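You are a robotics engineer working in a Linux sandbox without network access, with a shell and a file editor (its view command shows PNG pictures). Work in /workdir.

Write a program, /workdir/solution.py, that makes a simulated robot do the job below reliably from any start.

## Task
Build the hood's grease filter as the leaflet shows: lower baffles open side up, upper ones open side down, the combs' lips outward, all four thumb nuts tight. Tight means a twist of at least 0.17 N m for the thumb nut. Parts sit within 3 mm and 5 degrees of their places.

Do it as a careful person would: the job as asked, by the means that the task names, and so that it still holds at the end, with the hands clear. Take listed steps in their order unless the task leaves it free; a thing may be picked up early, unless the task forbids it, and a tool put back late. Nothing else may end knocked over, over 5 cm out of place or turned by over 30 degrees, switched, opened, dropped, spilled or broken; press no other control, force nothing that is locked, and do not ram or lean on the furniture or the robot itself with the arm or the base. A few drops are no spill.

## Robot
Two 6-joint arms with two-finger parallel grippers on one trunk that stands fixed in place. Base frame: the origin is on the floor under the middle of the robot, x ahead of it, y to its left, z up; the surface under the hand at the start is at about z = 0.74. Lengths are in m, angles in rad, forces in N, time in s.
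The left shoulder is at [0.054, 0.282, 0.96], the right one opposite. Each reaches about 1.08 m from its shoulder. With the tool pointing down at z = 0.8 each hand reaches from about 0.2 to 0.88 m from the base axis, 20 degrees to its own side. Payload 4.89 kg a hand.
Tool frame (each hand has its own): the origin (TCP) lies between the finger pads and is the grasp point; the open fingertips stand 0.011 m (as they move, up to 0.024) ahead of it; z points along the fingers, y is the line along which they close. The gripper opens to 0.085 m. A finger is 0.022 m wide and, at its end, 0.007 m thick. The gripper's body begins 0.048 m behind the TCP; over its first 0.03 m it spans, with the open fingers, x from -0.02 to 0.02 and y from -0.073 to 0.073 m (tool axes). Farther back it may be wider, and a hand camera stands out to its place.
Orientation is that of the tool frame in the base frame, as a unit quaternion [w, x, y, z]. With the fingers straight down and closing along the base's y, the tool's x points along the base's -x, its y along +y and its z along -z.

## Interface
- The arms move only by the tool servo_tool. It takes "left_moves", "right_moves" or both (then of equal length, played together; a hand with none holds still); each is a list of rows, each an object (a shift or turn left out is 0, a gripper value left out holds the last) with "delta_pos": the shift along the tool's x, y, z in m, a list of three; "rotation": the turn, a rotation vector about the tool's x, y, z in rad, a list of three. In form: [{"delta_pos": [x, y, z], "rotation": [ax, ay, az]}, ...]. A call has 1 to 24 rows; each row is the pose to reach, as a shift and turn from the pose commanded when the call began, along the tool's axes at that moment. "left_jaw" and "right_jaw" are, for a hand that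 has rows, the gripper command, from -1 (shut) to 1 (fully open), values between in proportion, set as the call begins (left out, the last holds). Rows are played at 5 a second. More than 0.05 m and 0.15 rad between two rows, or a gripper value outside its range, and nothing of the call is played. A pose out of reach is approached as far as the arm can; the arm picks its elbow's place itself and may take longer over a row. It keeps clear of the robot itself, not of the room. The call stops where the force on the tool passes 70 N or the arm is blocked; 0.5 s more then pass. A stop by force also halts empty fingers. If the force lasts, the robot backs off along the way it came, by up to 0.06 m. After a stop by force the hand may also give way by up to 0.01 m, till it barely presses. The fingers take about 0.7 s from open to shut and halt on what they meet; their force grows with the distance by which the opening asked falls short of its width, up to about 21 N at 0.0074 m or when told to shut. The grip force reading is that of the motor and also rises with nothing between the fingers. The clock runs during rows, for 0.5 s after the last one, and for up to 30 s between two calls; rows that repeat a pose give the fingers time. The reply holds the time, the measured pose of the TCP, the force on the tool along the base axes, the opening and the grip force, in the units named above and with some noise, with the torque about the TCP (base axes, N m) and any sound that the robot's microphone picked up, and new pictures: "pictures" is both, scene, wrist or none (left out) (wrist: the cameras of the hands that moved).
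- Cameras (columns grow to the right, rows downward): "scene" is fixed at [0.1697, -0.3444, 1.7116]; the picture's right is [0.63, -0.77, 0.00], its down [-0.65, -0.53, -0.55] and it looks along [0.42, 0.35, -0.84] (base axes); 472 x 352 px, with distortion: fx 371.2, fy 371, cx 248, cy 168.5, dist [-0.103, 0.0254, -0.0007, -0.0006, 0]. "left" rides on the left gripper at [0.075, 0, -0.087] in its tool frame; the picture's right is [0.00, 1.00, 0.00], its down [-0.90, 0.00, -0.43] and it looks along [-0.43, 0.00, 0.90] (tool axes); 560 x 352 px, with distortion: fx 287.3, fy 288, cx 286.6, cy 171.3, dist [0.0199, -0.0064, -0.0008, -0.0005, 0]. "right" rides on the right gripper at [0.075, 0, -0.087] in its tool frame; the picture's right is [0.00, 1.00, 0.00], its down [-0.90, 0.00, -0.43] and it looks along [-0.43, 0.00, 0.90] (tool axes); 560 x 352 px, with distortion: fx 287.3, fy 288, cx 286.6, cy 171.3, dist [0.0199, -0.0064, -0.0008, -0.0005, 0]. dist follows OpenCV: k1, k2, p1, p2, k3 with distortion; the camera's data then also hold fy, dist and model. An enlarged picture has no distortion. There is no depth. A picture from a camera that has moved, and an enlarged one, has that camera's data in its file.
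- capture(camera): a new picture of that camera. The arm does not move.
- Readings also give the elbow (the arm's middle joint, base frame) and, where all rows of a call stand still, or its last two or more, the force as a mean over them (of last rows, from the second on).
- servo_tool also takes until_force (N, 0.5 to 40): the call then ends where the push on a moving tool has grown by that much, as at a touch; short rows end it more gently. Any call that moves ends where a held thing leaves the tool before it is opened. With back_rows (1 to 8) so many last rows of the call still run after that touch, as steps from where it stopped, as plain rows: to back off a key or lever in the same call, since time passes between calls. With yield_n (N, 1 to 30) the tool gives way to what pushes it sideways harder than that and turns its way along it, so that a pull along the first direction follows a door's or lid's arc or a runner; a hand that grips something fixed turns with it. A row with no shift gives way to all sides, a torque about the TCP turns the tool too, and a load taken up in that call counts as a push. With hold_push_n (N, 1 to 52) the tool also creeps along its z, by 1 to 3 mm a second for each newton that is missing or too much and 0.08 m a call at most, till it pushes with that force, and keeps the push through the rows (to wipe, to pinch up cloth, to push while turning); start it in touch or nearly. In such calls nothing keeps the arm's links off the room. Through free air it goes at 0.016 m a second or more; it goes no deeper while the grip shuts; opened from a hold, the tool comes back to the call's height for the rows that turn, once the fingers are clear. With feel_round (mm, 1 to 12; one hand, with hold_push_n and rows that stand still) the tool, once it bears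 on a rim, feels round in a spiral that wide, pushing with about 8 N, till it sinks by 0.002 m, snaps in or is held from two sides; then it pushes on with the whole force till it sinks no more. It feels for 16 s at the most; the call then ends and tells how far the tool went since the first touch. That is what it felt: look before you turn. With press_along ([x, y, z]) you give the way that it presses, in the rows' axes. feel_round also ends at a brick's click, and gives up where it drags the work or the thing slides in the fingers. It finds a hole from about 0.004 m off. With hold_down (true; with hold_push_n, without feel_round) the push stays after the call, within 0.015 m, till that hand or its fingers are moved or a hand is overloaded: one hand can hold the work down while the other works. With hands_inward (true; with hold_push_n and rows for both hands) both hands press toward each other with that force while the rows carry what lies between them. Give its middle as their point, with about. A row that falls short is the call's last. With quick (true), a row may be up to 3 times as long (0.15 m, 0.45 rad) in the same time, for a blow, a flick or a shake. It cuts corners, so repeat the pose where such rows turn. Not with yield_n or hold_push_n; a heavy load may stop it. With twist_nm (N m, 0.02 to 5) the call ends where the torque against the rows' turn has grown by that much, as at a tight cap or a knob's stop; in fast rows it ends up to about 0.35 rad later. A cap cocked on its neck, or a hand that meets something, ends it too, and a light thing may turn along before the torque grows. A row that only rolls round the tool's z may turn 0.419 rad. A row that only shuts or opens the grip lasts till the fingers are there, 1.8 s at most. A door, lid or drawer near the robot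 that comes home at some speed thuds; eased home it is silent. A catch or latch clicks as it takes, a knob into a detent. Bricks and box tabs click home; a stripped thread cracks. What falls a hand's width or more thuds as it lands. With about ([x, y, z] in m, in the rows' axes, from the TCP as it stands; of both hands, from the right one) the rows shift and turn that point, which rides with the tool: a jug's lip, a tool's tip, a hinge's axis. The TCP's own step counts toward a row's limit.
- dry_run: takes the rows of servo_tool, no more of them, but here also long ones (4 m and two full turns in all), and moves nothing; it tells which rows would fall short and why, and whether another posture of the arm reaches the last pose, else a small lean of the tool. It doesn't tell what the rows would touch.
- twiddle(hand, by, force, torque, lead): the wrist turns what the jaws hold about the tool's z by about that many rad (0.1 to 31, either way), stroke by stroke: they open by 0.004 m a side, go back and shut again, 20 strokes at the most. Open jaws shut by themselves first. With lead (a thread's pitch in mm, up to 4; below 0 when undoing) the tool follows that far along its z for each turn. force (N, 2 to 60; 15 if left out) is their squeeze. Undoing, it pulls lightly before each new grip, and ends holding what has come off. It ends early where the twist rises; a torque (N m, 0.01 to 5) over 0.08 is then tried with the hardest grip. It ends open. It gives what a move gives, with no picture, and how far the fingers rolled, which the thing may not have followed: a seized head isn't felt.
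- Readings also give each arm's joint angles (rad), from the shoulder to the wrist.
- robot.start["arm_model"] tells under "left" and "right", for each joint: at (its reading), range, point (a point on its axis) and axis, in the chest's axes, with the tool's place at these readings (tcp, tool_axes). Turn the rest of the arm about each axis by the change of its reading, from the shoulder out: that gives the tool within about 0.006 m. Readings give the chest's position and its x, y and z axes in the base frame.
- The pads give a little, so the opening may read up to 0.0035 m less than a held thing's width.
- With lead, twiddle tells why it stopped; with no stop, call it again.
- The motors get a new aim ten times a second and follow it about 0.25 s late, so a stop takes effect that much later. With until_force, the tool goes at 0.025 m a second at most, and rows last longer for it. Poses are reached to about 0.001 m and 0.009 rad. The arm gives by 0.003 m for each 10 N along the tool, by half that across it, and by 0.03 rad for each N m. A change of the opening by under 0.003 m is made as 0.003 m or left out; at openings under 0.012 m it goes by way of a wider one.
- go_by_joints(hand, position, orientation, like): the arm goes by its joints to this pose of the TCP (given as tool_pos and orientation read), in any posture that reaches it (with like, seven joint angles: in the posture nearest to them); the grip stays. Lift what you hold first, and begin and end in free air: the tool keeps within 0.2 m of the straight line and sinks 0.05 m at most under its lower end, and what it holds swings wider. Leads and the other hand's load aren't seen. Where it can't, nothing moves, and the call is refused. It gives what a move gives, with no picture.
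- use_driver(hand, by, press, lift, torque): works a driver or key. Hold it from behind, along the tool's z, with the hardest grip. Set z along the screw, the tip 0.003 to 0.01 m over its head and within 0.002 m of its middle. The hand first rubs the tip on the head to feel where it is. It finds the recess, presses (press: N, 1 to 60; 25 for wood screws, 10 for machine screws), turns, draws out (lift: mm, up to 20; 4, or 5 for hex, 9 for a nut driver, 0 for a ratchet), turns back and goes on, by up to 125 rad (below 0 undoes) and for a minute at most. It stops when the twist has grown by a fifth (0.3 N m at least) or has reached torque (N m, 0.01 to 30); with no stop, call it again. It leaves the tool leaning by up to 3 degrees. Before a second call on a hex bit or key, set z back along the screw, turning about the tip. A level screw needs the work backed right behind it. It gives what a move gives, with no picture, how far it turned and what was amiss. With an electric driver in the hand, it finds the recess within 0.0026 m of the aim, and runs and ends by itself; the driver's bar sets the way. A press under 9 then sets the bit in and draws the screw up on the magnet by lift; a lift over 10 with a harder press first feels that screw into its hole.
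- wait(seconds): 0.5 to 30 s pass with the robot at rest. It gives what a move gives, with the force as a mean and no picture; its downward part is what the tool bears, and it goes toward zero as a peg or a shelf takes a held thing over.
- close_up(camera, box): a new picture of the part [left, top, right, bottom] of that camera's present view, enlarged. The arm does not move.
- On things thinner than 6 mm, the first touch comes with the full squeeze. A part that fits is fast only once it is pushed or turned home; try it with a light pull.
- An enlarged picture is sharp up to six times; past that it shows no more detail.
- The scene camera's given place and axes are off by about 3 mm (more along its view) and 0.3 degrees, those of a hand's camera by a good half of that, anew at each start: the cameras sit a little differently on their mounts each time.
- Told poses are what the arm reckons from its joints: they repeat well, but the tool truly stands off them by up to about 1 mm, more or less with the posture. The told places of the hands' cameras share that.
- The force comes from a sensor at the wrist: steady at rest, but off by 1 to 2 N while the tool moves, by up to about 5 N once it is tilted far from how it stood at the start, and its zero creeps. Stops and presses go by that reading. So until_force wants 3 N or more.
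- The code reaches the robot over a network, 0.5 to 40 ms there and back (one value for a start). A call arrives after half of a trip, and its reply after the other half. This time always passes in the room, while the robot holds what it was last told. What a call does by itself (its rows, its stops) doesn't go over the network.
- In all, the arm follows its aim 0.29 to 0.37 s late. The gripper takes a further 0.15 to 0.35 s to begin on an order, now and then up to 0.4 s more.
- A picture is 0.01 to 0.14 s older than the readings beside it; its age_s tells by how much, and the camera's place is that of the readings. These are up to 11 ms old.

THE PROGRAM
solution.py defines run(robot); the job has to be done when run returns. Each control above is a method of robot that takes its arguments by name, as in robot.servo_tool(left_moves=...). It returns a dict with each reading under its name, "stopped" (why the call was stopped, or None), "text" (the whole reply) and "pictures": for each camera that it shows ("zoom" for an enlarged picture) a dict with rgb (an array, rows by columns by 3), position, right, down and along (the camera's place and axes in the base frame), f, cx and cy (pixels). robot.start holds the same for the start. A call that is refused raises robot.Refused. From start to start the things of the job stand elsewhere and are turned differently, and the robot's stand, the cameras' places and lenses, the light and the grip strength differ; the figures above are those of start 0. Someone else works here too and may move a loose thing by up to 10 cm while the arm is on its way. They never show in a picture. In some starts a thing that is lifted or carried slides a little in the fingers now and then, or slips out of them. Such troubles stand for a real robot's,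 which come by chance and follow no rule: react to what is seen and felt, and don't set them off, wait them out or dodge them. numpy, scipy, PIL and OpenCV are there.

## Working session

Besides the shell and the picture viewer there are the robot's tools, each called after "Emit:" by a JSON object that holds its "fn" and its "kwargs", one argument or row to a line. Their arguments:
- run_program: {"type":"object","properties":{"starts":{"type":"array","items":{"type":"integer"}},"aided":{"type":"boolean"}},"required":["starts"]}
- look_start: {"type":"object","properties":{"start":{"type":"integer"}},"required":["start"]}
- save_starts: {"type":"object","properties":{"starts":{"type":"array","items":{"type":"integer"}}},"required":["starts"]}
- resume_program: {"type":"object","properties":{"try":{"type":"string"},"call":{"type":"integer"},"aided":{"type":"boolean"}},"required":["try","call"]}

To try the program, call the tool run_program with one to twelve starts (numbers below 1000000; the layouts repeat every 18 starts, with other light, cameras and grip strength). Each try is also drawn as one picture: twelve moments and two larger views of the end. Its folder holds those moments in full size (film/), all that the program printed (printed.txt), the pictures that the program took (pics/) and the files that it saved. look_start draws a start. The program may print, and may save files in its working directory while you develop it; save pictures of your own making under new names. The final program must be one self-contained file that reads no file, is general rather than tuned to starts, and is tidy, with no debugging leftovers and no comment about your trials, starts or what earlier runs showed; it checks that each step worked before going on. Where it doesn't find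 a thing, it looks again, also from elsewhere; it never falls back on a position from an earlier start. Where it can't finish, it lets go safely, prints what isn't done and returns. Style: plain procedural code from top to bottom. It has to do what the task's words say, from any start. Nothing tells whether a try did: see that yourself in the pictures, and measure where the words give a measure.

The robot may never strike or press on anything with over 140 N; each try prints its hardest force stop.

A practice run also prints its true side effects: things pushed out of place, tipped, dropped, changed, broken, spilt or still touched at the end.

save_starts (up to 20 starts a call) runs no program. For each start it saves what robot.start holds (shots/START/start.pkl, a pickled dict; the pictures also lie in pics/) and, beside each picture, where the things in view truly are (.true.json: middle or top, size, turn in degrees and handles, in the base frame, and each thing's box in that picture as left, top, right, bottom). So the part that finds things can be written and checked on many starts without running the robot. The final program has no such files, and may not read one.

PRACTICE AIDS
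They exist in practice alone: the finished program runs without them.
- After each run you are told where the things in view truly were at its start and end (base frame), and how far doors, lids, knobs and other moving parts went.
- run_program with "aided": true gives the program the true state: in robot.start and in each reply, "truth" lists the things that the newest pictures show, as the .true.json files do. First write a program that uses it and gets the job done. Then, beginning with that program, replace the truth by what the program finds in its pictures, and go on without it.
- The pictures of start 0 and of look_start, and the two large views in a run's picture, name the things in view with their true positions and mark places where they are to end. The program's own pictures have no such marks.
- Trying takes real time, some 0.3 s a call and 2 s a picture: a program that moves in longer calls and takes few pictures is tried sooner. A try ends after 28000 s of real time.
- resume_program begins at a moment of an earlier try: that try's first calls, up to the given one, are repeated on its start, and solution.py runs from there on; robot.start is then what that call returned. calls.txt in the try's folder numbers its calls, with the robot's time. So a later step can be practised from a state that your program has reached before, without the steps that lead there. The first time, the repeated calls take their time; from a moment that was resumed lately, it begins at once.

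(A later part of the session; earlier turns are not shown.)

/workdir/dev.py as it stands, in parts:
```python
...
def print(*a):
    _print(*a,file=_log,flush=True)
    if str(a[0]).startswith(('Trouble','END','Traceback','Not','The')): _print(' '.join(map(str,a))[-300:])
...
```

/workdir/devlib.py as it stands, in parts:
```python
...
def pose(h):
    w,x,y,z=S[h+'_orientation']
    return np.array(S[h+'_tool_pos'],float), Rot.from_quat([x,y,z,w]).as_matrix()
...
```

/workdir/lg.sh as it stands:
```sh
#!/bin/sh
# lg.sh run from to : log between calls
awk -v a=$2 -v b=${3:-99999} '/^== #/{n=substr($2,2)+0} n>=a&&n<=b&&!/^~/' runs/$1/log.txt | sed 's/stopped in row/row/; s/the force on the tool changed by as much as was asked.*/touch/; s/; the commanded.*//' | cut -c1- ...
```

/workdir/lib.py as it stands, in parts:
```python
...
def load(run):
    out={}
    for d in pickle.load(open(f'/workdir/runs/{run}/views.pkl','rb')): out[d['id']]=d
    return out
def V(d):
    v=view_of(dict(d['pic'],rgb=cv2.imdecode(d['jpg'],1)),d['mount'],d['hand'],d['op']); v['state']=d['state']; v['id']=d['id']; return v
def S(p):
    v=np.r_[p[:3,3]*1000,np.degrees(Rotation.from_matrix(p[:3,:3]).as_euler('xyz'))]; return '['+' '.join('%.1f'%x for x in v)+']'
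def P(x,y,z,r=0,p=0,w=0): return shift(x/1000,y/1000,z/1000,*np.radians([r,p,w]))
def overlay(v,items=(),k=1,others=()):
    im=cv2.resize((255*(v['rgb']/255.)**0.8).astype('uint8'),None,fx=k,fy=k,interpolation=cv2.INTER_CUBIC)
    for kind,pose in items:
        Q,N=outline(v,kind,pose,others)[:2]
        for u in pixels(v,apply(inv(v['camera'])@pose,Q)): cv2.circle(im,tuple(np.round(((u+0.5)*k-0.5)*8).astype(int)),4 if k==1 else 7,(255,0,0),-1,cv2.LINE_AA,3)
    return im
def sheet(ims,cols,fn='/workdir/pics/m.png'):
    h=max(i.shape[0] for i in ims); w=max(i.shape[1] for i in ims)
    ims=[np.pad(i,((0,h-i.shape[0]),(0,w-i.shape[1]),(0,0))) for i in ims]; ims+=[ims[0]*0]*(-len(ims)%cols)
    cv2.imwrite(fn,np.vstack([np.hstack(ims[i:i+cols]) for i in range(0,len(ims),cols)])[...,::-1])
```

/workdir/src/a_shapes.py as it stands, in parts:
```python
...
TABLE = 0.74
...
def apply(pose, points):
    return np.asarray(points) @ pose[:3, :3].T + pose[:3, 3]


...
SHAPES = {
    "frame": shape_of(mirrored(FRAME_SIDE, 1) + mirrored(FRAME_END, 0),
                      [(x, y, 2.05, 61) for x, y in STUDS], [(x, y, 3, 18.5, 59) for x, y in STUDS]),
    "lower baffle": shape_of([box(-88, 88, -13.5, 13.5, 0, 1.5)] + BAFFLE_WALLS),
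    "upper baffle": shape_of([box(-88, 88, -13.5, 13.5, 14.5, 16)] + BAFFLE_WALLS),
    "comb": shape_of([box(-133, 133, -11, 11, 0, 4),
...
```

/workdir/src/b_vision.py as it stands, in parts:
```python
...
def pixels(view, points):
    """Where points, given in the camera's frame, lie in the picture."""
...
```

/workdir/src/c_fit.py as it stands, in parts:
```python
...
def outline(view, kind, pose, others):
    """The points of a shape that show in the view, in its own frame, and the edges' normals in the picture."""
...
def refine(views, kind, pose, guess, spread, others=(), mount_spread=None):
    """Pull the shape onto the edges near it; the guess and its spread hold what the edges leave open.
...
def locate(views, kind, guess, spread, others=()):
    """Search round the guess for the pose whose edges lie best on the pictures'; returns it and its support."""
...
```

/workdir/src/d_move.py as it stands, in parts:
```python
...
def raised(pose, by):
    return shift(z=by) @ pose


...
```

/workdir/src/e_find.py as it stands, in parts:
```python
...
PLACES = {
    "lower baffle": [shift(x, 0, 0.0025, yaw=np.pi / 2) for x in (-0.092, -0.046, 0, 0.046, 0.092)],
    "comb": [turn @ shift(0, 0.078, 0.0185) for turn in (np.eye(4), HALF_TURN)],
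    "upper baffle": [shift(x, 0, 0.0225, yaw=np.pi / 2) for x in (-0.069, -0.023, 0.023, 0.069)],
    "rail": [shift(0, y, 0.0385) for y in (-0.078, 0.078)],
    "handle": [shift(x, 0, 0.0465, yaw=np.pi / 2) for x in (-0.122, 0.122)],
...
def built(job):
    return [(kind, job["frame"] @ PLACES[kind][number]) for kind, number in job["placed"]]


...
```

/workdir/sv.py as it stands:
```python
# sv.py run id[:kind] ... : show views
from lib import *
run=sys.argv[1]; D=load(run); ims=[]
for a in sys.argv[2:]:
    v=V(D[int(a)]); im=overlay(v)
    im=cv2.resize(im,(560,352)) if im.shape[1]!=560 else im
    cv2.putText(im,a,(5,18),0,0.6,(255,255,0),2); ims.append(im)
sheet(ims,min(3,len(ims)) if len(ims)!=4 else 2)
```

View /workdir/pics/m.png

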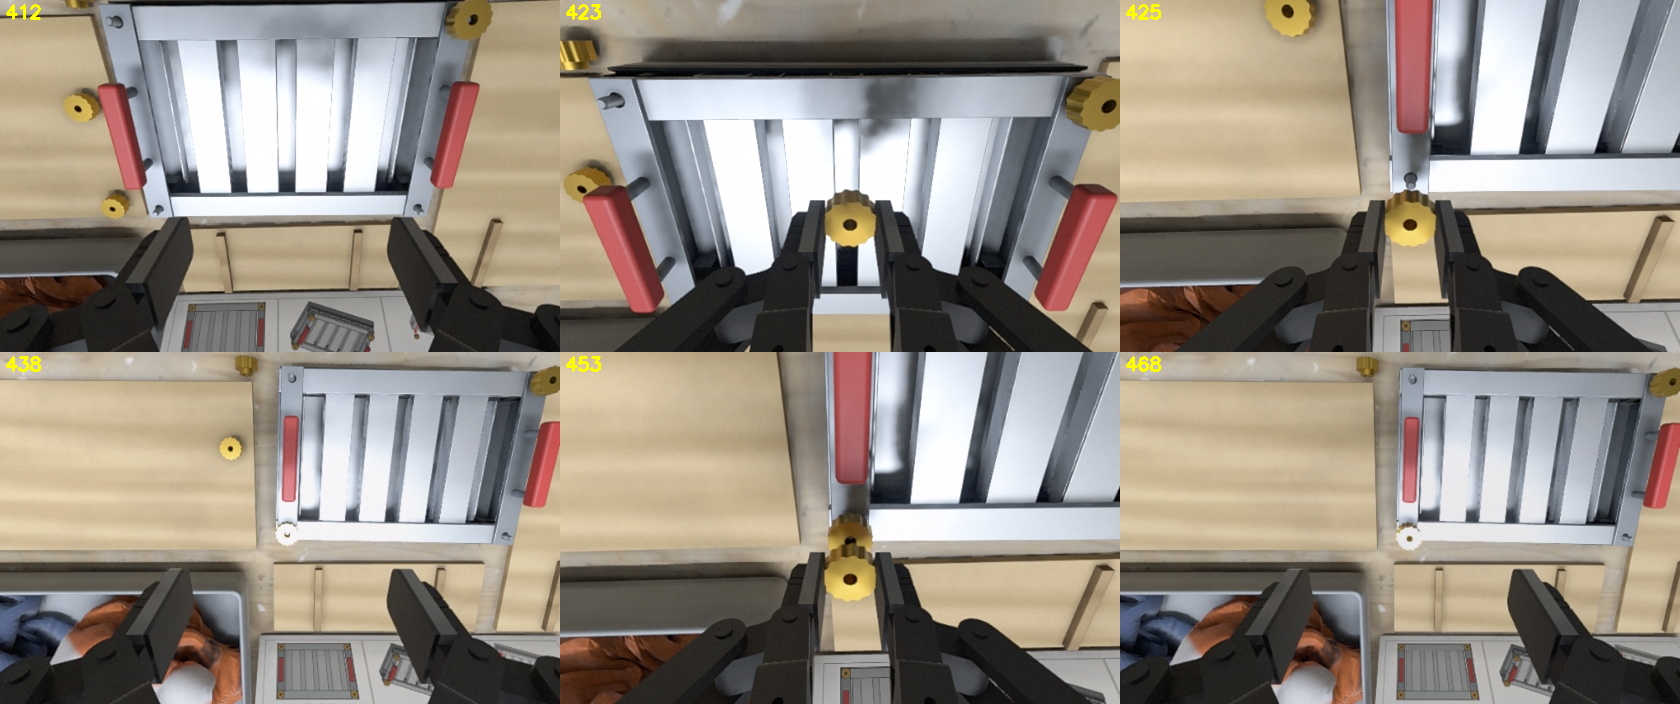

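```bash
cd /workdir; for s in 5 15; do echo start $s; awk '/== .*handle 13/{p=1} p' runs/017_start$s/log.txt | grep -v '^~\|stock\|STOP' | cut -c1-100 | head -42; done
```

```text
start 5
== #344 t605 handle 13
    #349 examine handle -> handle [607.6 -365.5 749.5 1.9 0.2 2.2] 0.77
  #351 lower short -0.1 F [0.4, 0.2, 0.3]
  #354 held [0.3 0.3 -46.7 -0.3 0.3 0.0] 0.65
  picked right w 14.0 f 24.3 F [0.9, 0.3, -2.1]
  #358 held [0.0 0.7 -47.5 -0.5 0.0 0.0] 0.65
  #358 frame [547.7 173.0 740.0 -0.0 0.0 7.7] 0.68
  #362 held [0.2 0.8 -47.8 -0.4 -0.0 0.0] 0.71
  #362 frame [547.6 173.1 740.1 -0.0 0.0 7.7] 0.67
  #368 lower short 15.6 F [0.5, 0.3, 0.3]
  #373 held [0.2 0.9 -47.5 -0.5 -0.4 0.1] 0.71
  #373 frame [547.8 173.0 740.2 0.0 0.0 7.7] 0.68
  #379 lower short 14.7 F [-0.1, 0.7, -2.0]
Trouble: the handle stopped 0.015 m above its place
== #380 t658 RECOVER 13
  #383 lower short 2.7 F [0.0, 0.3, 1.5]
  aside [421.0 -109.0 740.0 0.0 0.0 90.1]
== #391 t682 handle 13
    #395 examine handle -> handle [422.8 -109.7 741.6 1.5 -0.1 89.7] 0.69
  #397 lower short -0.4 F [0.9, 0.1, -0.1]
  #400 held [0.3 -0.8 -46.6 0.1 -0.3 -0.1] 0.65
  picked right w 14.0 f 24.8 F [0.6, 0.4, -1.6]
  #405 held [0.2 0.9 -47.1 -0.6 -0.2 -0.1] 0.69
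  #405 frame [547.8 173.0 740.3 -0.0 0.0 7.7] 0.67
  #411 lower short 15.7 F [0.4, 0.5, -0.1]
  #416 held [0.6 0.8 -47.1 -0.5 -0.4 -0.1] 0.70
  #416 frame [547.7 173.0 740.1 0.0 0.0 7.7] 0.68
  #422 lower short 2.3 F [-0.2, 0.0, 0.8]
  #426 frame [547.3 174.0 740.0 -0.0 -0.0 7.5] 0.70
  seat handle 0 [-0.9 1.9 1.0 -0.7 -0.1 0.2] 0.56
== #426 t734 handle 14
    #430 examine handle -> handle [527.7 -438.2 748.4 1.7 -0.2 19.6] 0.65
  #432 lower short 0.4 F [0.4, -0.1, -0.2]
  #435 held [0.6 -0.2 -46.4 0.1 -0.4 0.1] 0.64
  picked right w 14.0 f 24.5 F [0.9, 0.3, -1.9]
  #439 held [0.5 0.8 -46.9 -0.2 -0.6 0.0] 0.67
  #439 frame [547.6 172.9 740.1 0.0 0.0 7.7] 0.74
  #445 lower short 3.7 F [-0.6, -0.2, -1.9]
  #450 held [0.3 0.7 -46.6 -0.5 -0.8 -0.1] 0.68
  #450 frame [547.6 172.9 740.0 0.0 0.0 7.7] 0.72
  #456 lower short 2.6 F [0.3, -0.4, 0.8]
Trouble: the handle stopped 0.003 m above its place
start 15
== #395 t702 handle 13
    #400 examine handle -> handle [604.1 -366.8 749.0 -1.4 0.1 -2.7] 0.77
  #402 lower short 0.9 F [-0.5, -0.6, 0.7]
  #405 held [0.5 -0.1 -47.3 0.1 -0.1 0.0] 0.62
  picked right w 13.9 f 27.6 F [-0.8, 1.4, -1.4]
  #409 held [0.0 -1.0 -48.3 0.2 -0.7 0.0] 0.70
  #409 frame [557.2 143.0 740.1 0.0 -0.0 164.3] 0.60
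  #415 lower short 2.8 F [0.7, -0.2, -1.6]
  #420 held [0.2 -1.1 -48.6 0.2 -0.7 -0.0] 0.65
  #420 frame [559.4 142.2 740.7 -0.0 -0.0 164.3] 0.63
  #426 lower short 1.2 F [-0.5, -0.5, 1.3]
  #430 frame [557.4 143.1 740.0 -0.0 -0.0 164.5] 0.51
  seat handle 0 [1.1 3.2 1.5 -0.9 0.3 0.0] 0.65
Trouble: the handle does not show in its place
== #430 t758 RECOVER 13
== #435 t769 handle 13
    #440 examine handle -> handle [601.8 -420.6 748.7 1.7 -0.0 177.3] 0.76
  #442 lower short 0.2 F [-0.6, 0.6, -0.2]
  #445 held [0.5 -0.6 -46.7 0.1 0.0 180.0] 0.63
  picked right w 13.9 f 28.0 F [-1.1, 0.8, -1.1]
  #449 held [-0.4 -1.1 -47.1 -0.3 0.2 179.8] 0.64
  #449 frame [560.5 142.1 739.8 -0.0 -0.0 164.2] 0.61
  #455 lower short 16.2 F [-3.5, 1.6, -1.9]
  #460 held [-0.2 -0.9 -47.3 -0.7 0.3 179.9] 0.66
  #460 frame [571.1 138.7 741.5 0.0 0.0 164.4] 0.53
  #464 held [0.2 -0.9 -47.6 -0.8 0.4 179.9] 0.65
  #464 frame [570.9 139.4 740.9 0.0 0.0 164.4] 0.64
  #470 lower short 14.3 F [-3.9, 1.1, -2.0]
Trouble: the handle stopped 0.014 m above its place
== #471 t824 RECOVER 13
  #473 lower short 2.0 F [-0.1, 0.5, -0.3]
  aside [441.0 -109.0 740.0 0.0 0.0 -90.1]
== #481 t844 handle 13
    #485 examine handle -> handle [440.7 -109.8 740.5 -1.4 0.1 -90.1] 0.73
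  #487 lower short -0.2 F [-1.0, 0.7, 1.2]
  #490 held [0.5 -1.2 -46.2 -0.1 -0.2 180.0] 0.64
  picked right w 13.9 f 27.8 F [-0.9, 0.2, -0.5]
  #494 held [1.4 -1.4 -47.0 0.0 0.4 179.8] 0.68
  #494 frame [583.6 141.8 739.8 0.0 0.0 164.2] 0.44
Trouble: the frame is not where it was
== #494 t865 RECOVER 13
  #496 lower short 2.1 F [-0.5, 0.3, -2.1]
```

```bash
cd /workdir; for s in 5 15 2 12; do echo start $s; grep "^cal" runs/017_start$s/log.txt; awk '/^==/{k=$4" "$5} /picked/{h=$2} /frame \[/{print k,h,$3,$4,$5,$8,$9}' runs/017_start$s/log.txt | awk 'NR<=60' | paste - - | awk 'NR%2==1'|column -t | cut -c1-140; done
```

```text
start 5
cal left True mount [1.3 0.0 -0.6 -0.2 -0.1 -0.1] frame [544.7 174.5 740.1 -0.0 -0.1 7.8]
cal right True mount [1.9 -0.4 0.3 0.0 -0.1 0.2] frame [546.4 173.9 742.2 0.0 -0.0 7.7]
start 15
cal left True mount [1.9 0.9 -4.4 -0.1 0.0 -0.0] frame [556.2 141.7 739.6 0.0 0.0 164.5]
cal right True mount [-0.5 0.2 0.3 0.0 -0.0 -0.0] frame [558.1 141.5 741.6 -0.0 0.0 164.4]
start 2
cal left True mount [3.0 0.7 -1.3 -0.0 0.0 -0.1] frame [663.2 117.9 740.2 -0.0 -0.1 10.3]
cal right True mount [-0.4 -1.6 0.0 -0.1 0.0 -0.1] frame [662.0 117.2 741.1 -0.0 -0.1 10.2]
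start 12
cal left True mount [-1.2 0.1 3.2 -0.2 0.1 0.1] frame [607.4 130.9 740.3 -0.0 0.0 89.5]
cal right True mount [-1.1 -0.1 2.0 -0.1 0.1 0.2] frame [607.9 131.3 741.2 -0.0 -0.1 89.5]bash: column: command not found
bash: column: command not found
bash: column: command not found
bash: column: command not found
```

```bash
cd /workdir; python3 - <<'EOF'
from lib import *
D=load('017_start5')
ims=[]
for i in (360,362):
    v=V(D[i]); st=v['state']; hp=v['hand']@st['held']['right'][1]
    v['holds']=[('handle',hp)]
    im=overlay(v,[('frame',P(547.6,173.1,740.1,0,0,7.7))],2,built(st))
    v['holds']=[]
    Q,N=outline(v,'handle',hp,())
    for u in pixels(v,apply(inv(v['camera'])@hp,Q)): cv2.circle(im,tuple(np.round(((u+0.5)*2-0.5)*8).astype(int)),7,(0,255,0),-1,cv2.LINE_AA,3)
    ims.append(im)
sheet(ims,1)
EOF
```

```text
(no output)
```

View /workdir/pics/m.png

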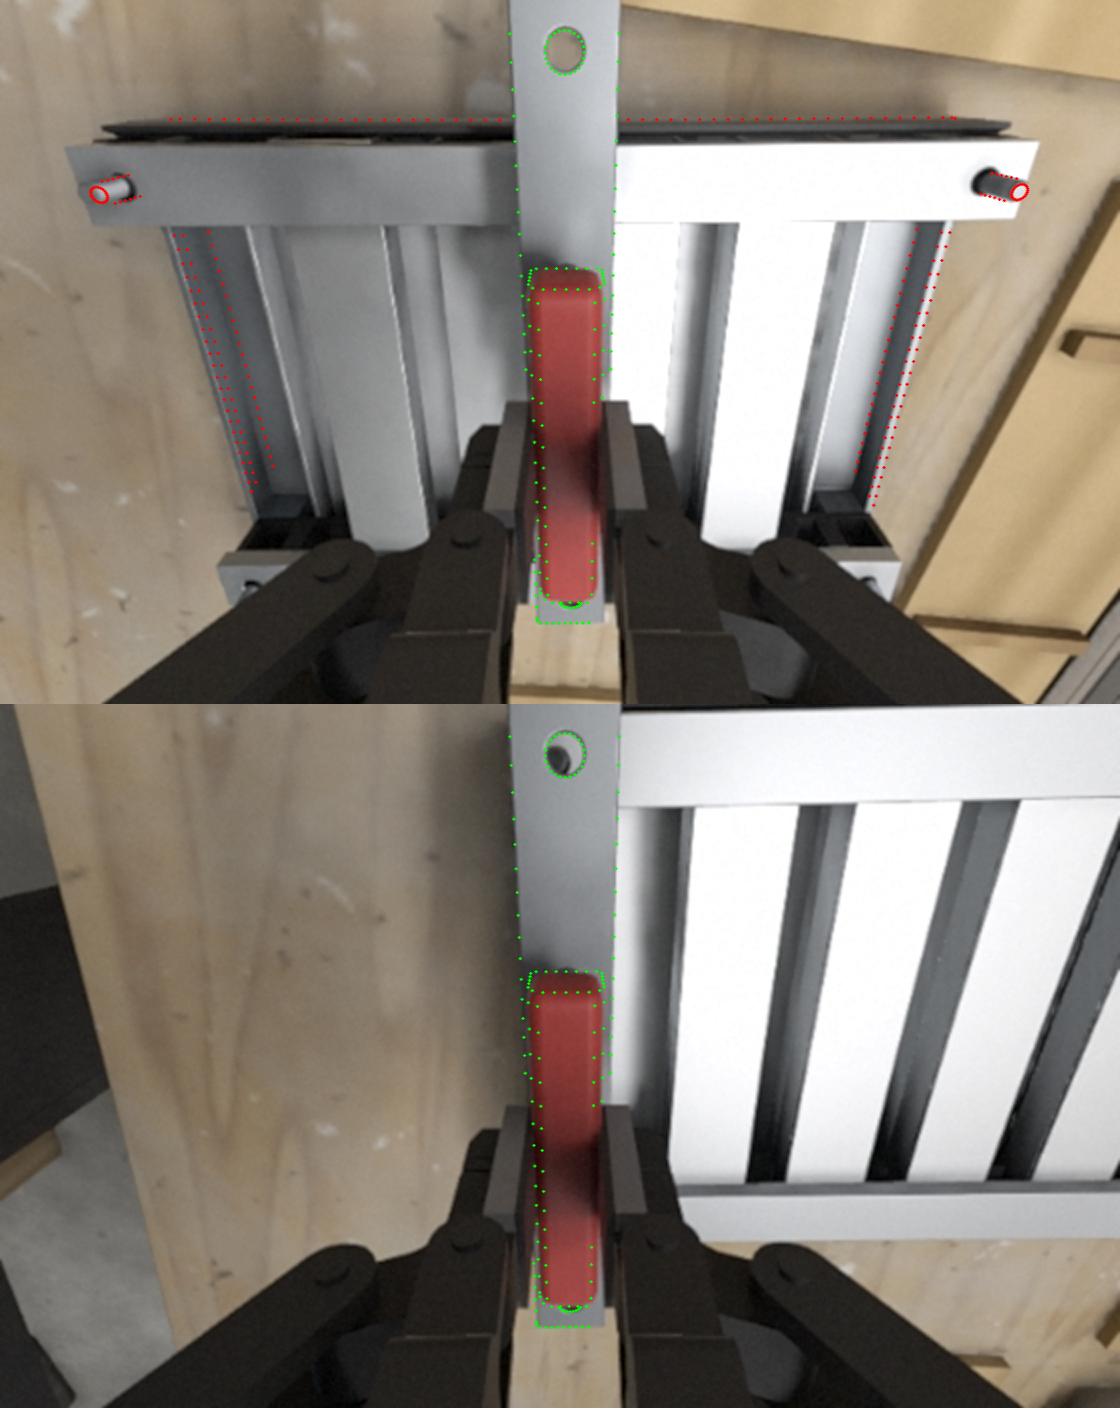

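```bash
cd /workdir; cat > t_asm.py <<'EOF'
from lib import *
def joined(parts):
    return {"points": np.vstack([apply(pose, SHAPES[k]["points"]) for k,pose in parts]),
            "ways": np.vstack([SHAPES[k]["ways"]@pose[:3,:3].T for k,pose in parts]),
            "bulge": np.concatenate([SHAPES[k]["bulge"] for k,pose in parts]),
            "faces": np.vstack([SHAPES[k]["faces"]@inv(pose) for k,pose in parts])}
run=sys.argv[1]; D=load(run); lo,hi=int(sys.argv[2]),int(sys.argv[3])
ids=[int(l.split()[0][1:]) for l in open(f'runs/{run}/log.txt') if ' frame [' in l and l.startswith('  #')]
old={int(l.split()[0][1:]):l.strip() for l in open(f'runs/{run}/log.txt') if ' frame [' in l and l.startswith('  #')}
for i in ids:
    if not lo<=i<=hi: continue
    v=V(D[i]); st=v['state']
    views=[v]
    if st['held']:
        hand,(k,h)=list(st['held'].items())[0]
        views=[V(D[j]) for j in sorted(D) if i-3<=j<=i][-2:]
        for w in views: w['holds']=[(k,w['hand']@h)]
    else: k='-'
    parts=[('frame',np.eye(4))]+[(kk,PLACES[kk][n]) for kk,n in st['placed']]
    SHAPES['filter']=joined(parts)
    g=raised(st['frame'],TABLE-st['frame'][2,3]); t=time.time()
    sp=(0.004,0.004,0.001,0.0005,0.0005,0.015)
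    p,s=locate(views,'filter',g,sp)
    t=time.time()-t
    st['frame']=p
    p2,s2,_=refine(views,'frame',p,p,(0.0005,0.0005,0.0005,0.0005,0.0005,0.003),built(st))
    print(k[:5].ljust(5),len(st['placed']),old[i].replace(' -0.0','').replace(' 0.0',''),'|',S(p).replace(' -0.0','').replace(' 0.0',''),'%.2f'%s,'|',S(p2).replace(' -0.0','').replace(' 0.0',''),'%.2f %.1fs'%(s2,t))
EOF
python3 t_asm.py 017_start5 150 460
```

```text
lower 4 #152 frame [544.4 174.3 740.1 7.8] 0.72 | [544.2 174.3 740.3 7.8] 0.66 | [544.4 174.3 740.1 7.8] 0.72 0.3s
-     4 #162 frame [544.2 174.3 740.0 7.8] 0.72 | [543.7 174.3 740.0 7.8] 0.66 | [544.2 174.3 740.1 7.8] 0.67 0.2s
comb  5 #175 frame [544.2 174.4 740.2 7.9] 0.80 | [543.5 174.4 740.1 7.9] 0.62 | [544.2 174.4 740.2 7.8] 0.79 0.3s
-     5 #181 frame [544.1 174.4 740.2 7.8] 0.72 | [543.7 174.4 740.6 7.8] 0.53 | [544.1 174.4 740.4 7.8] 0.58 0.2s
comb  6 #194 frame [544.1 174.5 740.0 7.8] 0.79 | [543.8 174.5 740.4 7.9] 0.64 | [544.1 174.5 740.1 7.8] 0.79 0.3s
-     6 #204 frame [544.2 174.2 740.2 7.8] 0.74 | [543.9 174.4 740.4 7.9] 0.57 | [544.3 174.3 740.3 7.8] 0.53 0.3s
upper 7 #218 frame [547.8 173.5 740.3 7.5] 0.54 | [546.3 173.0 742.5 7.9] 0.52 | [546.2 173.2 742.7 7.7] 0.68 0.4s
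-     7 #228 frame [546.6 173.5 741.0 7.7] 0.64 | [546.6 173.8 742.1 7.7] 0.55 | [546.1 173.5 742.4 7.7] 0.69 0.3s
upper 8 #241 frame [547.8 173.4 740.6 7.5] 0.60 | [546.6 173.6 742.2 7.8] 0.52 | [546.3 173.2 742.8 7.7] 0.72 0.4s
-     8 #251 frame [546.9 173.4 741.0 7.7] 0.66 | [546.7 173.9 742.4 7.7] 0.57 | [546.2 173.5 742.6 7.7] 0.72 0.3s
upper 9 #264 frame [547.6 173.3 740.5 7.5] 0.65 | [546.4 173.4 742.5 7.8] 0.56 | [546.2 173.1 742.6 7.7] 0.73 0.5s
-     9 #274 frame [546.6 173.5 741.1 7.7] 0.61 | [545.5 173.9 743.0 7.8] 0.60 | [545.7 173.5 743.1 7.7] 0.69 0.4s
upper 10 #287 frame [547.4 173.4 740.4 7.5] 0.57 | [545.8 173.4 742.8 -0.1 7.8] 0.64 | [546.1 173.2 742.6 -0.1 7.7] 0.72 0.5s
-     10 #297 frame [546.7 173.6 740.9 7.7] 0.65 | [546.3 174.0 742.2 7.7] 0.58 | [546.0 173.6 742.5 7.7] 0.71 0.4s
rail  11 #311 frame [544.2 174.6 739.9 7.8] 0.80 | [544.4 174.6 740.8 7.8] 0.61 | [544.2 174.7 740.1 7.8] 0.82 0.5s
-     11 #321 frame [544.0 174.4 740.3 7.8] 0.78 | [544.5 174.8 740.4 7.8] 0.50 | [544.0 174.4 740.5 7.8] 0.74 0.4s
rail  12 #334 frame [544.2 174.7 740.0 7.8] 0.83 | [544.3 174.6 740.4 7.6] 0.64 | [544.2 174.6 740.1 7.8] 0.82 0.5s
-     12 #344 frame [544.2 174.4 740.4 7.8] 0.76 | [544.2 174.7 740.6 7.8] 0.47 | [544.1 174.4 740.6 7.8] 0.71 0.4s
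handl 13 #358 frame [547.7 173.0 740.0 7.7] 0.68 | [546.1 173.4 742.6 7.8] 0.61 | [546.1 173.0 742.5 7.7] 0.66 0.5s
handl 13 #362 frame [547.6 173.1 740.1 7.7] 0.67 | [546.2 173.5 742.7 0.1 7.8] 0.59 | [546.1 173.1 742.5 0.1 7.7] 0.67 0.5s
handl 13 #373 frame [547.8 173.0 740.2 7.7] 0.68 | [546.4 173.3 742.6 7.8] 0.60 | [546.2 173.1 742.5 7.6] 0.67 0.5s
handl 13 #405 frame [547.8 173.0 740.3 7.7] 0.67 | [546.3 173.4 742.8 7.9] 0.60 | [546.2 173.2 742.7 7.7] 0.68 0.6s
handl 13 #416 frame [547.7 173.0 740.1 7.7] 0.68 | [546.2 173.4 742.6 0.1 7.9] 0.60 | [546.1 173.1 742.5 7.7] 0.69 0.5s
-     13 #426 frame [547.3 174.0 740.0 7.5] 0.70 | [546.0 173.9 742.6 7.8] 0.57 | [545.8 173.9 743.0 7.7] 0.63 0.4s
handl 14 #439 frame [547.6 172.9 740.1 7.7] 0.74 | [546.0 173.4 742.3 7.8] 0.55 | [546.0 173.0 742.5 7.7] 0.64 0.5s
handl 14 #450 frame [547.6 172.9 740.0 7.7] 0.72 | [545.8 173.3 742.3 7.8] 0.56 | [546.0 172.4 742.5 7.9] 0.68 0.6s
```

```bash
cd /workdir; echo start6; awk '/== .*upper baffle 9/{p=1} p' runs/017_start6/log.txt | grep -v '^~\|stock' | cut -c1-110 | head -14; echo start9; ./lg.sh 017_start9 0 | grep -v "stock\|frame\|seat\|held" | tail -42
```

```text
start6
== #262 t460 upper baffle 9
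    #266 examine upper baffle -> upper baffle [564.5 -118.4 747.9 -0.5 0.3 -0.2] 0.75
   #268 t474 STOP stopped in row 8 (right hand): the force on the tool changed by as much as was asked; the co
  #268 lower short 10.1 F [1.1, 0.9, 1.1]
Trouble: the fingers met something above the upper baffle
== #268 t474 RECOVER 9
    #274 examine lower baffle -> upper baffle [564.4 -120.6 745.6 -9.9 -1.1 -0.1] 0.72
== #274 t481 upper baffle 9
    #278 examine upper baffle -> upper baffle [584.4 -157.3 748.2 0.2 -0.1 1.6] 0.72
   #280 t495 STOP stopped in row 8 (right hand): the force on the tool changed by as much as was asked; the co
  #280 lower short 9.6 F [1.2, 0.6, 0.4]
Trouble: the fingers met something above the upper baffle
== #280 t495 RECOVER 9
    #286 examine lower baffle -> upper baffle [584.3 -155.8 747.3 7.0 -0.1 1.6] 0.79
start9
    #157 examine lower baffle -> lower baffle [664.8 384.7 746.2 0.2 0.1 -0.3] 0.69
   #159 t298 STOP row 8 (left hand): touch
  #159 lower short 5.0 F [0.2, 0.0, 0.8]
Trouble: the fingers met something above the lower baffle
== #159 t298 RECOVER 3
    #165 examine lower baffle -> lower baffle [665.1 386.1 749.9 2.7 3.0 -0.0] 0.70
== #165 t305 lower baffle 3
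    #169 examine lower baffle -> lower baffle [688.8 431.9 745.5 0.1 -0.1 -0.8] 0.73
  #171 lower short 0.4 F [0.1, -0.1, 0.5]
  picked left w 30.0 f 25.2 F [0.3, -0.1, -0.8]
== #175 t325 RECOVER 3
== #181 t332 lower baffle 3
    #185 examine lower baffle -> lower baffle [664.8 383.5 745.6 0.1 -0.1 -0.8] 0.72
  #187 lower short -0.6 F [-0.1, -0.1, 0.1]
  picked left w 30.0 f 24.9 F [0.3, 0.0, -0.9]
  #200 lower short 0.6 F [0.1, 0.1, -0.3]
== #204 t368 lower baffle 4
    #228 examine comb -> comb [799.8 445.1 754.5 -0.1 -0.2 89.9] 0.79
    #222 examine comb -> comb [858.0 444.9 754.3 0.7 0.3 -90.0] 0.78
    #220 examine comb -> comb [1061.1 -373.4 749.1 2.3 -3.2 -92.4] 0.23
    #209 examine comb -> comb [901.7 -464.4 754.3 -0.8 1.6 3.5] 0.22
    #215 examine handle -> handle [656.2 -357.5 749.4 1.3 0.1 0.1] 0.80
    #215 examine handle -> handle [608.5 -421.6 748.7 -0.5 0.1 -1.1] 0.78
    #215 examine rail -> rail [806.8 130.3 755.0 -1.8 -0.2 90.0] 0.74
    #213 examine rail -> rail [863.5 130.3 753.9 -3.7 0.3 90.0] 0.82
    #207 examine rail -> rail [659.3 -301.0 751.2 5.3 0.7 0.1] 0.36
    #207 examine rail -> rail [660.7 -236.4 748.3 6.1 2.0 1.0] 0.31
    #217 examine rail -> rail [660.9 -174.8 744.2 -5.9 0.3 0.1] 0.37
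    #207 examine lower baffle -> upper baffle [656.4 -299.6 748.2 -1.6 -0.0 0.0] 0.87
    #217 examine lower baffle -> upper baffle [656.3 -174.7 748.2 1.2 -0.1 0.1] 0.88
    #207 examine lower baffle -> upper baffle [656.4 -237.1 748.4 0.2 -0.2 0.0] 0.90
    #209 examine lower baffle -> upper baffle [656.1 -113.2 748.3 -0.9 -0.0 0.1] 0.84
    #215 examine lower baffle -> lower baffle [900.7 -168.3 741.8 1.6 1.5 88.1] 0.29
    #228 examine nut -> nut [677.6 -28.4 747.4 0.8 -5.0 -0.0] 0.72
    #228 examine nut -> nut [630.1 -50.0 746.5 2.5 -1.8 -0.0] 0.77
    #226 examine nut -> nut [736.1 -50.0 747.1 0.9 -2.7 -0.0] 0.75
    #228 examine nut -> nut [575.2 -50.2 746.1 2.0 3.9 0.1] 0.74
    #222 examine nut -> nut [974.3 -10.3 742.5 -11.2 48.4 -0.7] 0.47
    #209 examine nut -> nut [716.8 -331.8 753.4 0.2 81.4 -0.2] 0.32
    #213 examine nut -> nut [684.1 -349.6 767.4 0.3 85.6 89.7] 0.45
Trouble: no loose lower baffle was found
END calls 231 placed 4 t 436 real 502
```

```bash
cd /workdir; for s in 7 8 15; do echo start $s; grep -B13 -m1 "lower baffle stopped" runs/017_start$s/log.txt | grep -v "STOP"| cut -c1-110; done
```

```text
start 7
== #92 t185 lower baffle 2
    #97 examine lower baffle -> lower baffle [564.9 395.3 747.0 -0.4 -0.1 0.0] 0.77
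  #99 lower short -0.3 F [0.2, -0.3, 0.8]
  #102 held [16.1 -0.4 -30.6 -0.1 -0.1 0.0] 0.86
  picked left w 29.9 f 22.5 F [-0.3, -0.3, -0.9]
  #106 held [16.8 -0.7 -24.6 -0.2 -0.0 -0.0] 0.69
  #106 frame [491.5 53.3 739.7 -0.0 -0.0 177.2] 0.73
  #112 lower short 4.2 F [0.9, -1.2, 0.8]
  #117 held [16.2 -1.0 -23.9 0.2 0.7 0.0] 0.65
  #117 frame [491.7 53.4 739.9 -0.0 0.0 177.2] 0.68
  #123 lower short 4.8 F [0.2, -0.9, 1.2]
Trouble: the lower baffle stopped 0.005 m above its place
start 8
== #46 t112 lower baffle 0
    #50 examine lower baffle -> lower baffle [566.0 325.7 747.6 -0.1 0.2 0.0] 0.76
  #52 lower short 0.7 F [0.3, 0.0, 0.9]
  #55 held [16.8 -0.8 -26.7 -0.2 0.4 0.0] 0.82
  picked left w 30.0 f 38.0 F [-0.3, 0.1, -1.0]
  #59 held [16.4 -1.0 -26.2 -0.3 0.7 0.1] 0.74
  #59 frame [537.2 141.7 739.6 0.0 0.0 91.7] 0.77
  #65 lower short 4.4 F [0.4, 0.6, 1.4]
  #70 held [16.7 -0.8 -25.9 -0.3 0.9 0.1] 0.79
  #70 frame [537.3 141.9 739.8 0.0 0.0 91.7] 0.81
  #76 lower short 4.5 F [0.0, 0.0, 1.1]
Trouble: the lower baffle stopped 0.005 m above its place
start 15
== #118 t234 lower baffle 3
    #122 examine lower baffle -> lower baffle [571.5 635.6 744.4 1.4 3.0 117.8] 0.72
  #124 lower short 0.5 F [-0.2, 0.0, -1.0]
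  #127 held [17.0 -0.5 -30.1 0.5 0.6 -179.9] 0.82
  picked left w 29.9 f 28.0 F [0.4, -0.4, -2.0]
  #131 held [16.5 -0.4 -25.1 1.2 0.2 -179.9] 0.67
  #131 frame [556.1 141.8 739.7 -0.0 -0.0 164.5] 0.72
  #137 lower short 4.4 F [0.3, 0.0, 0.1]
  #142 held [16.5 -0.4 -24.3 1.4 0.0 -179.9] 0.73
  #142 frame [555.9 142.0 739.7 -0.0 -0.0 164.5] 0.73
  #148 lower short 5.1 F [0.2, 0.0, -0.4]
Trouble: the lower baffle stopped 0.005 m above its place
```

```bash
cd /workdir; ./lg.sh 017_start9 0 203 | grep -v "stock\|frame \[\|seat\|  #.* held \[" | cut -c1-105| tail -44
```

```text
    #79 examine lower baffle -> lower baffle [689.1 428.1 744.6 -14.0 -0.8 -0.3] 0.66
== #79 t167 lower baffle 1
    #83 examine lower baffle -> lower baffle [664.8 385.2 746.4 0.2 0.1 -0.1] 0.71
   #85 t181 STOP row 8 (left hand): touch
  #85 lower short 4.8 F [0.2, -0.3, 1.2]
Trouble: the fingers met something above the lower baffle
== #85 t181 RECOVER 1
    #91 examine lower baffle -> lower baffle [664.9 386.6 750.7 3.1 2.2 -0.1] 0.71
== #91 t188 lower baffle 1
    #95 examine lower baffle -> lower baffle [664.9 504.9 746.5 -0.5 0.0 -0.1] 0.72
  #97 lower short -0.6 F [0.1, -0.4, 0.4]
  picked left w 30.0 f 24.2 F [0.0, -0.2, -0.9]
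  #114 lower short -0.1 F [0.3, -0.6, 0.0]
== #118 t228 lower baffle 2
    #122 examine lower baffle -> lower baffle [655.2 661.1 737.9 -0.7 -0.0 31.8] 0.69
  #124 lower short 0.3 F [0.3, -0.3, 0.5]
  picked left w 30.0 f 24.6 F [0.1, -0.4, -0.2]
  #137 lower short 0.3 F [0.5, -0.2, -0.4]
== #141 t264 lower baffle 3
    #145 examine lower baffle -> lower baffle [688.8 431.4 746.0 -0.2 0.6 -0.5] 0.71
   #147 t276 STOP row 8 (left hand): touch
  #147 lower short 5.2 F [0.3, -0.4, 1.3]
Trouble: the fingers met something above the lower baffle
== #147 t276 RECOVER 3
    #153 examine lower baffle -> lower baffle [688.4 433.1 752.1 5.5 2.7 -0.5] 0.69
== #153 t284 lower baffle 3
    #157 examine lower baffle -> lower baffle [664.8 384.7 746.2 0.2 0.1 -0.3] 0.69
   #159 t298 STOP row 8 (left hand): touch
  #159 lower short 5.0 F [0.2, 0.0, 0.8]
Trouble: the fingers met something above the lower baffle
== #159 t298 RECOVER 3
    #165 examine lower baffle -> lower baffle [665.1 386.1 749.9 2.7 3.0 -0.0] 0.70
== #165 t305 lower baffle 3
    #169 examine lower baffle -> lower baffle [688.8 431.9 745.5 0.1 -0.1 -0.8] 0.73
  #171 lower short 0.4 F [0.1, -0.1, 0.5]
  picked left w 30.0 f 25.2 F [0.3, -0.1, -0.8]
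   #175 t325 STOP row 9 (left hand): the held thing left the tool
Trouble: the left arm row 9 (left hand): the held thing left the tool
== #175 t325 RECOVER 3
== #181 t332 lower baffle 3
    #185 examine lower baffle -> lower baffle [664.8 383.5 745.6 0.1 -0.1 -0.8] 0.72
  #187 lower short -0.6 F [-0.1, -0.1, 0.1]
  picked left w 30.0 f 24.9 F [0.3, 0.0, -0.9]
  #200 lower short 0.6 F [0.1, 0.1, -0.3]
```

```bash
cd /workdir; python3 - <<'EOF'
from lib import *
D=load('017_start9'); print([k for k in D if 120<k<206])
EOF
python3 sv.py 017_start9 157 169 174 179 181 204
```

```text
[122, 127, 129, 131, 141, 143, 145, 151, 153, 155, 157, 163, 165, 167, 169, 174, 179, 181, 183, 185, 190, 192, 194, 204]
```

View /workdir/pics/m.png

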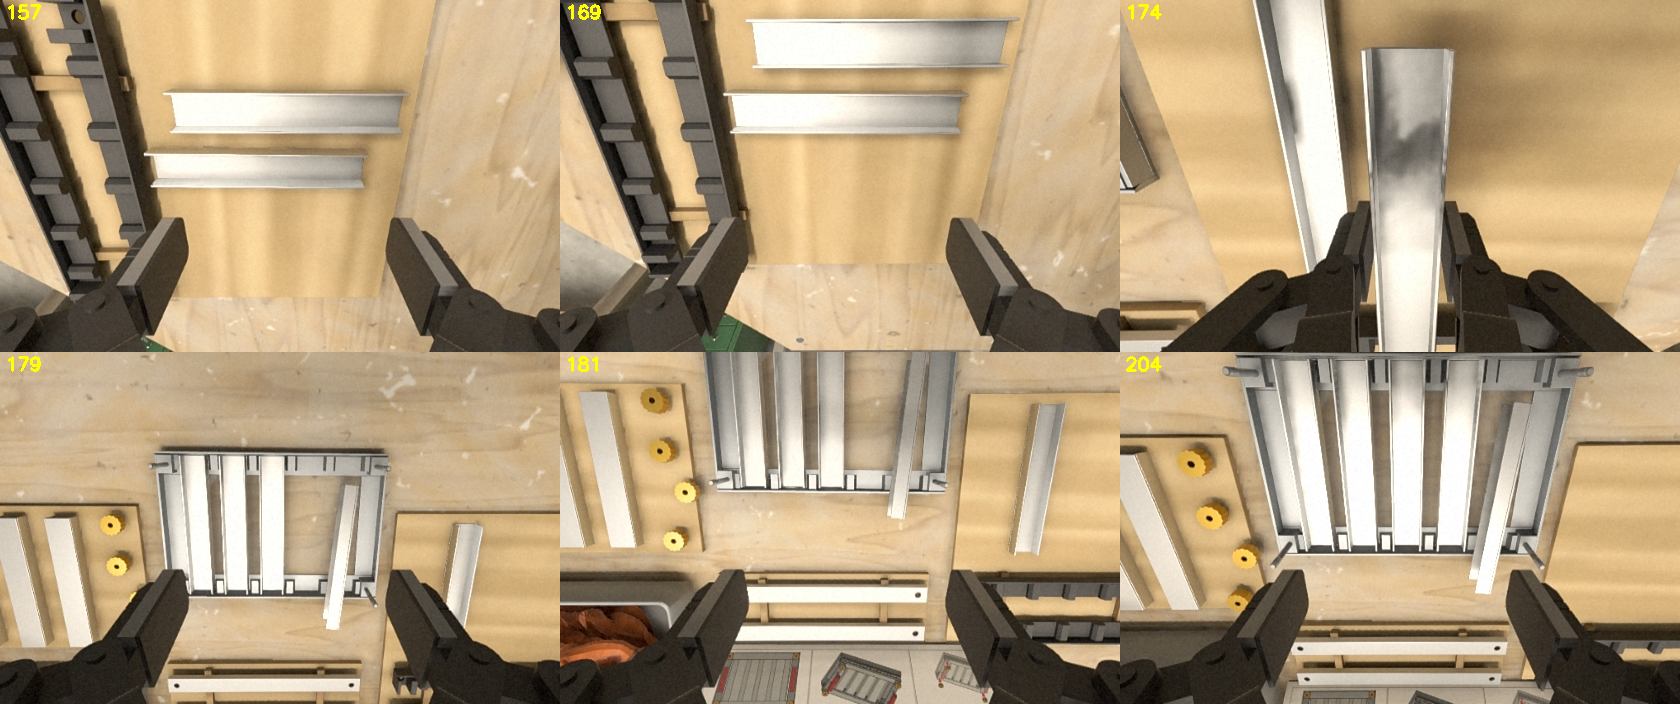

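```bash
cd /workdir; python3 - <<'EOF'
from lib import *
ims=[]
for run,i,hs in (('017_start7',106,[P(16.1,-0.4,-30.6,-0.1,-0.1,0),P(16.8,-0.7,-24.6,-0.2,0,0)]),('017_start8',55,[P(16.1,-0.4,-30.6,-0.1,-0.1,0),P(16.8,-0.8,-26.7,-0.2,0.4,0)])):
    D=load(run); v=V(D[i])
    for h in [None]+hs:
        im=overlay(v,[('lower baffle',v['hand']@h)] if h is not None else [],4)
        ims.append(im[120:720,880:1400])
sheet(ims,3)
EOF
for s in 1 2 4 5 6 7 8 10 11 12 15; do awk '/^==/{k=$4 $5} /examine/{z=$0; sub(/.*\[/,"",z); split(z,a," ")} /held \[/&&k~/lowerbaffle/{printf "%s/%s ",$5,$9} /picked/&&k~/lowerbaffle/{printf "(z%s) ",a[3]} /lower short/&&k~/lowerbaffle/{printf "s%s ",$4} /seat/&&k~/lowerbaffle/{print ""}' runs/017_start$s/log.txt | head -3; done
```

```text
s-0.1 -30.7/0.86 (z747.3) -30.4/0.81 s0.6 
s0.3 -30.8/0.85 (z747.2) -30.8/0.82 s-0.0 
s0.2 -30.7/0.85 (z747.3) -30.7/0.84 s0.5 
s0.2 -30.7/0.83 (z747.4) -31.5/0.75 s-0.7 
s-0.0 s-0.1 -30.2/0.80 (z747.0) -30.6/0.77 s-0.2 
s0.4 -30.9/0.84 (z747.1) -31.1/0.76 s0.2 
s-0.3 -30.8/0.80 (z747.7) -32.5/0.79 s0.2 
s-0.3 -30.8/0.79 (z747.4) -30.5/0.79 s0.4 
s0.2 -30.9/0.82 (z747.1) -30.5/0.66 s-0.2 
s0.3 -31.1/0.83 (z747.5) -31.4/0.79 s0.2 
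s0.1 -30.4/0.84 (z746.8) -30.6/0.79 s0.2 
s-0.2 -30.2/0.83 (z738.9) -30.3/0.75 s-0.3 
s-0.3 -29.8/0.81 (z746.7) -29.7/0.82 s-0.1 
s-0.0 -30.4/0.84 (z746.5) -30.0/0.77 s0.5 
s0.2 -30.7/0.83 (z746.5) -30.3/0.78 s0.3 
s-0.8 -29.5/0.84 (z746.6) -30.2/0.67 s-0.1 
s-0.1 -30.1/0.83 (z746.3) -30.4/0.63 s-0.7 
s-0.3 -30.6/0.86 (z747.0) -24.6/0.69 s4.2 -23.9/0.65 s4.8 s-0.5 -31.1/0.77 (z740.8) -31.1/0.71 s-0.2 
s0.7 -26.7/0.82 (z747.6) -26.2/0.74 s4.4 -25.9/0.79 s4.5 s-0.4 s0.5 -31.2/0.83 (z747.0) -31.3/0.80 s-0.2 
s-0.3 -31.0/0.83 (z747.5) -30.9/0.77 s2.3 
s0.6 -30.9/0.82 (z738.6) -31.0/0.75 s0.1 
s-0.2 -30.9/0.81 (z746.7) -35.4/0.82 -35.1/0.84 s0.3 
s0.5 -30.4/0.82 (z746.3) -30.5/0.76 s-0.4 
s0.4 -30.3/0.81 (z745.8) -29.7/0.76 s-0.6 
s0.3 -31.4/0.83 (z747.1) -31.0/0.67 s-0.1 
s0.7 -31.8/0.84 (z747.2) -31.8/0.80 s-0.1 
s0.3 -30.3/0.83 (z746.8) -29.9/0.77 s0.5 
s0.4 -30.2/0.84 (z746.7) -30.2/0.76 s0.2 
s-0.5 -30.0/0.84 (z747.1) -29.9/0.79 s0.5 
s0.2 -29.8/0.85 (z746.6) -29.7/0.70 s0.2 
s0.0 -30.4/0.83 (z746.6) -30.5/0.74 s-0.5 
s-0.3 -30.5/0.81 (z746.9) -30.8/0.73 s0.3 
s-0.2 -31.0/0.79 (z747.2) -30.8/0.58 s0.9 
```

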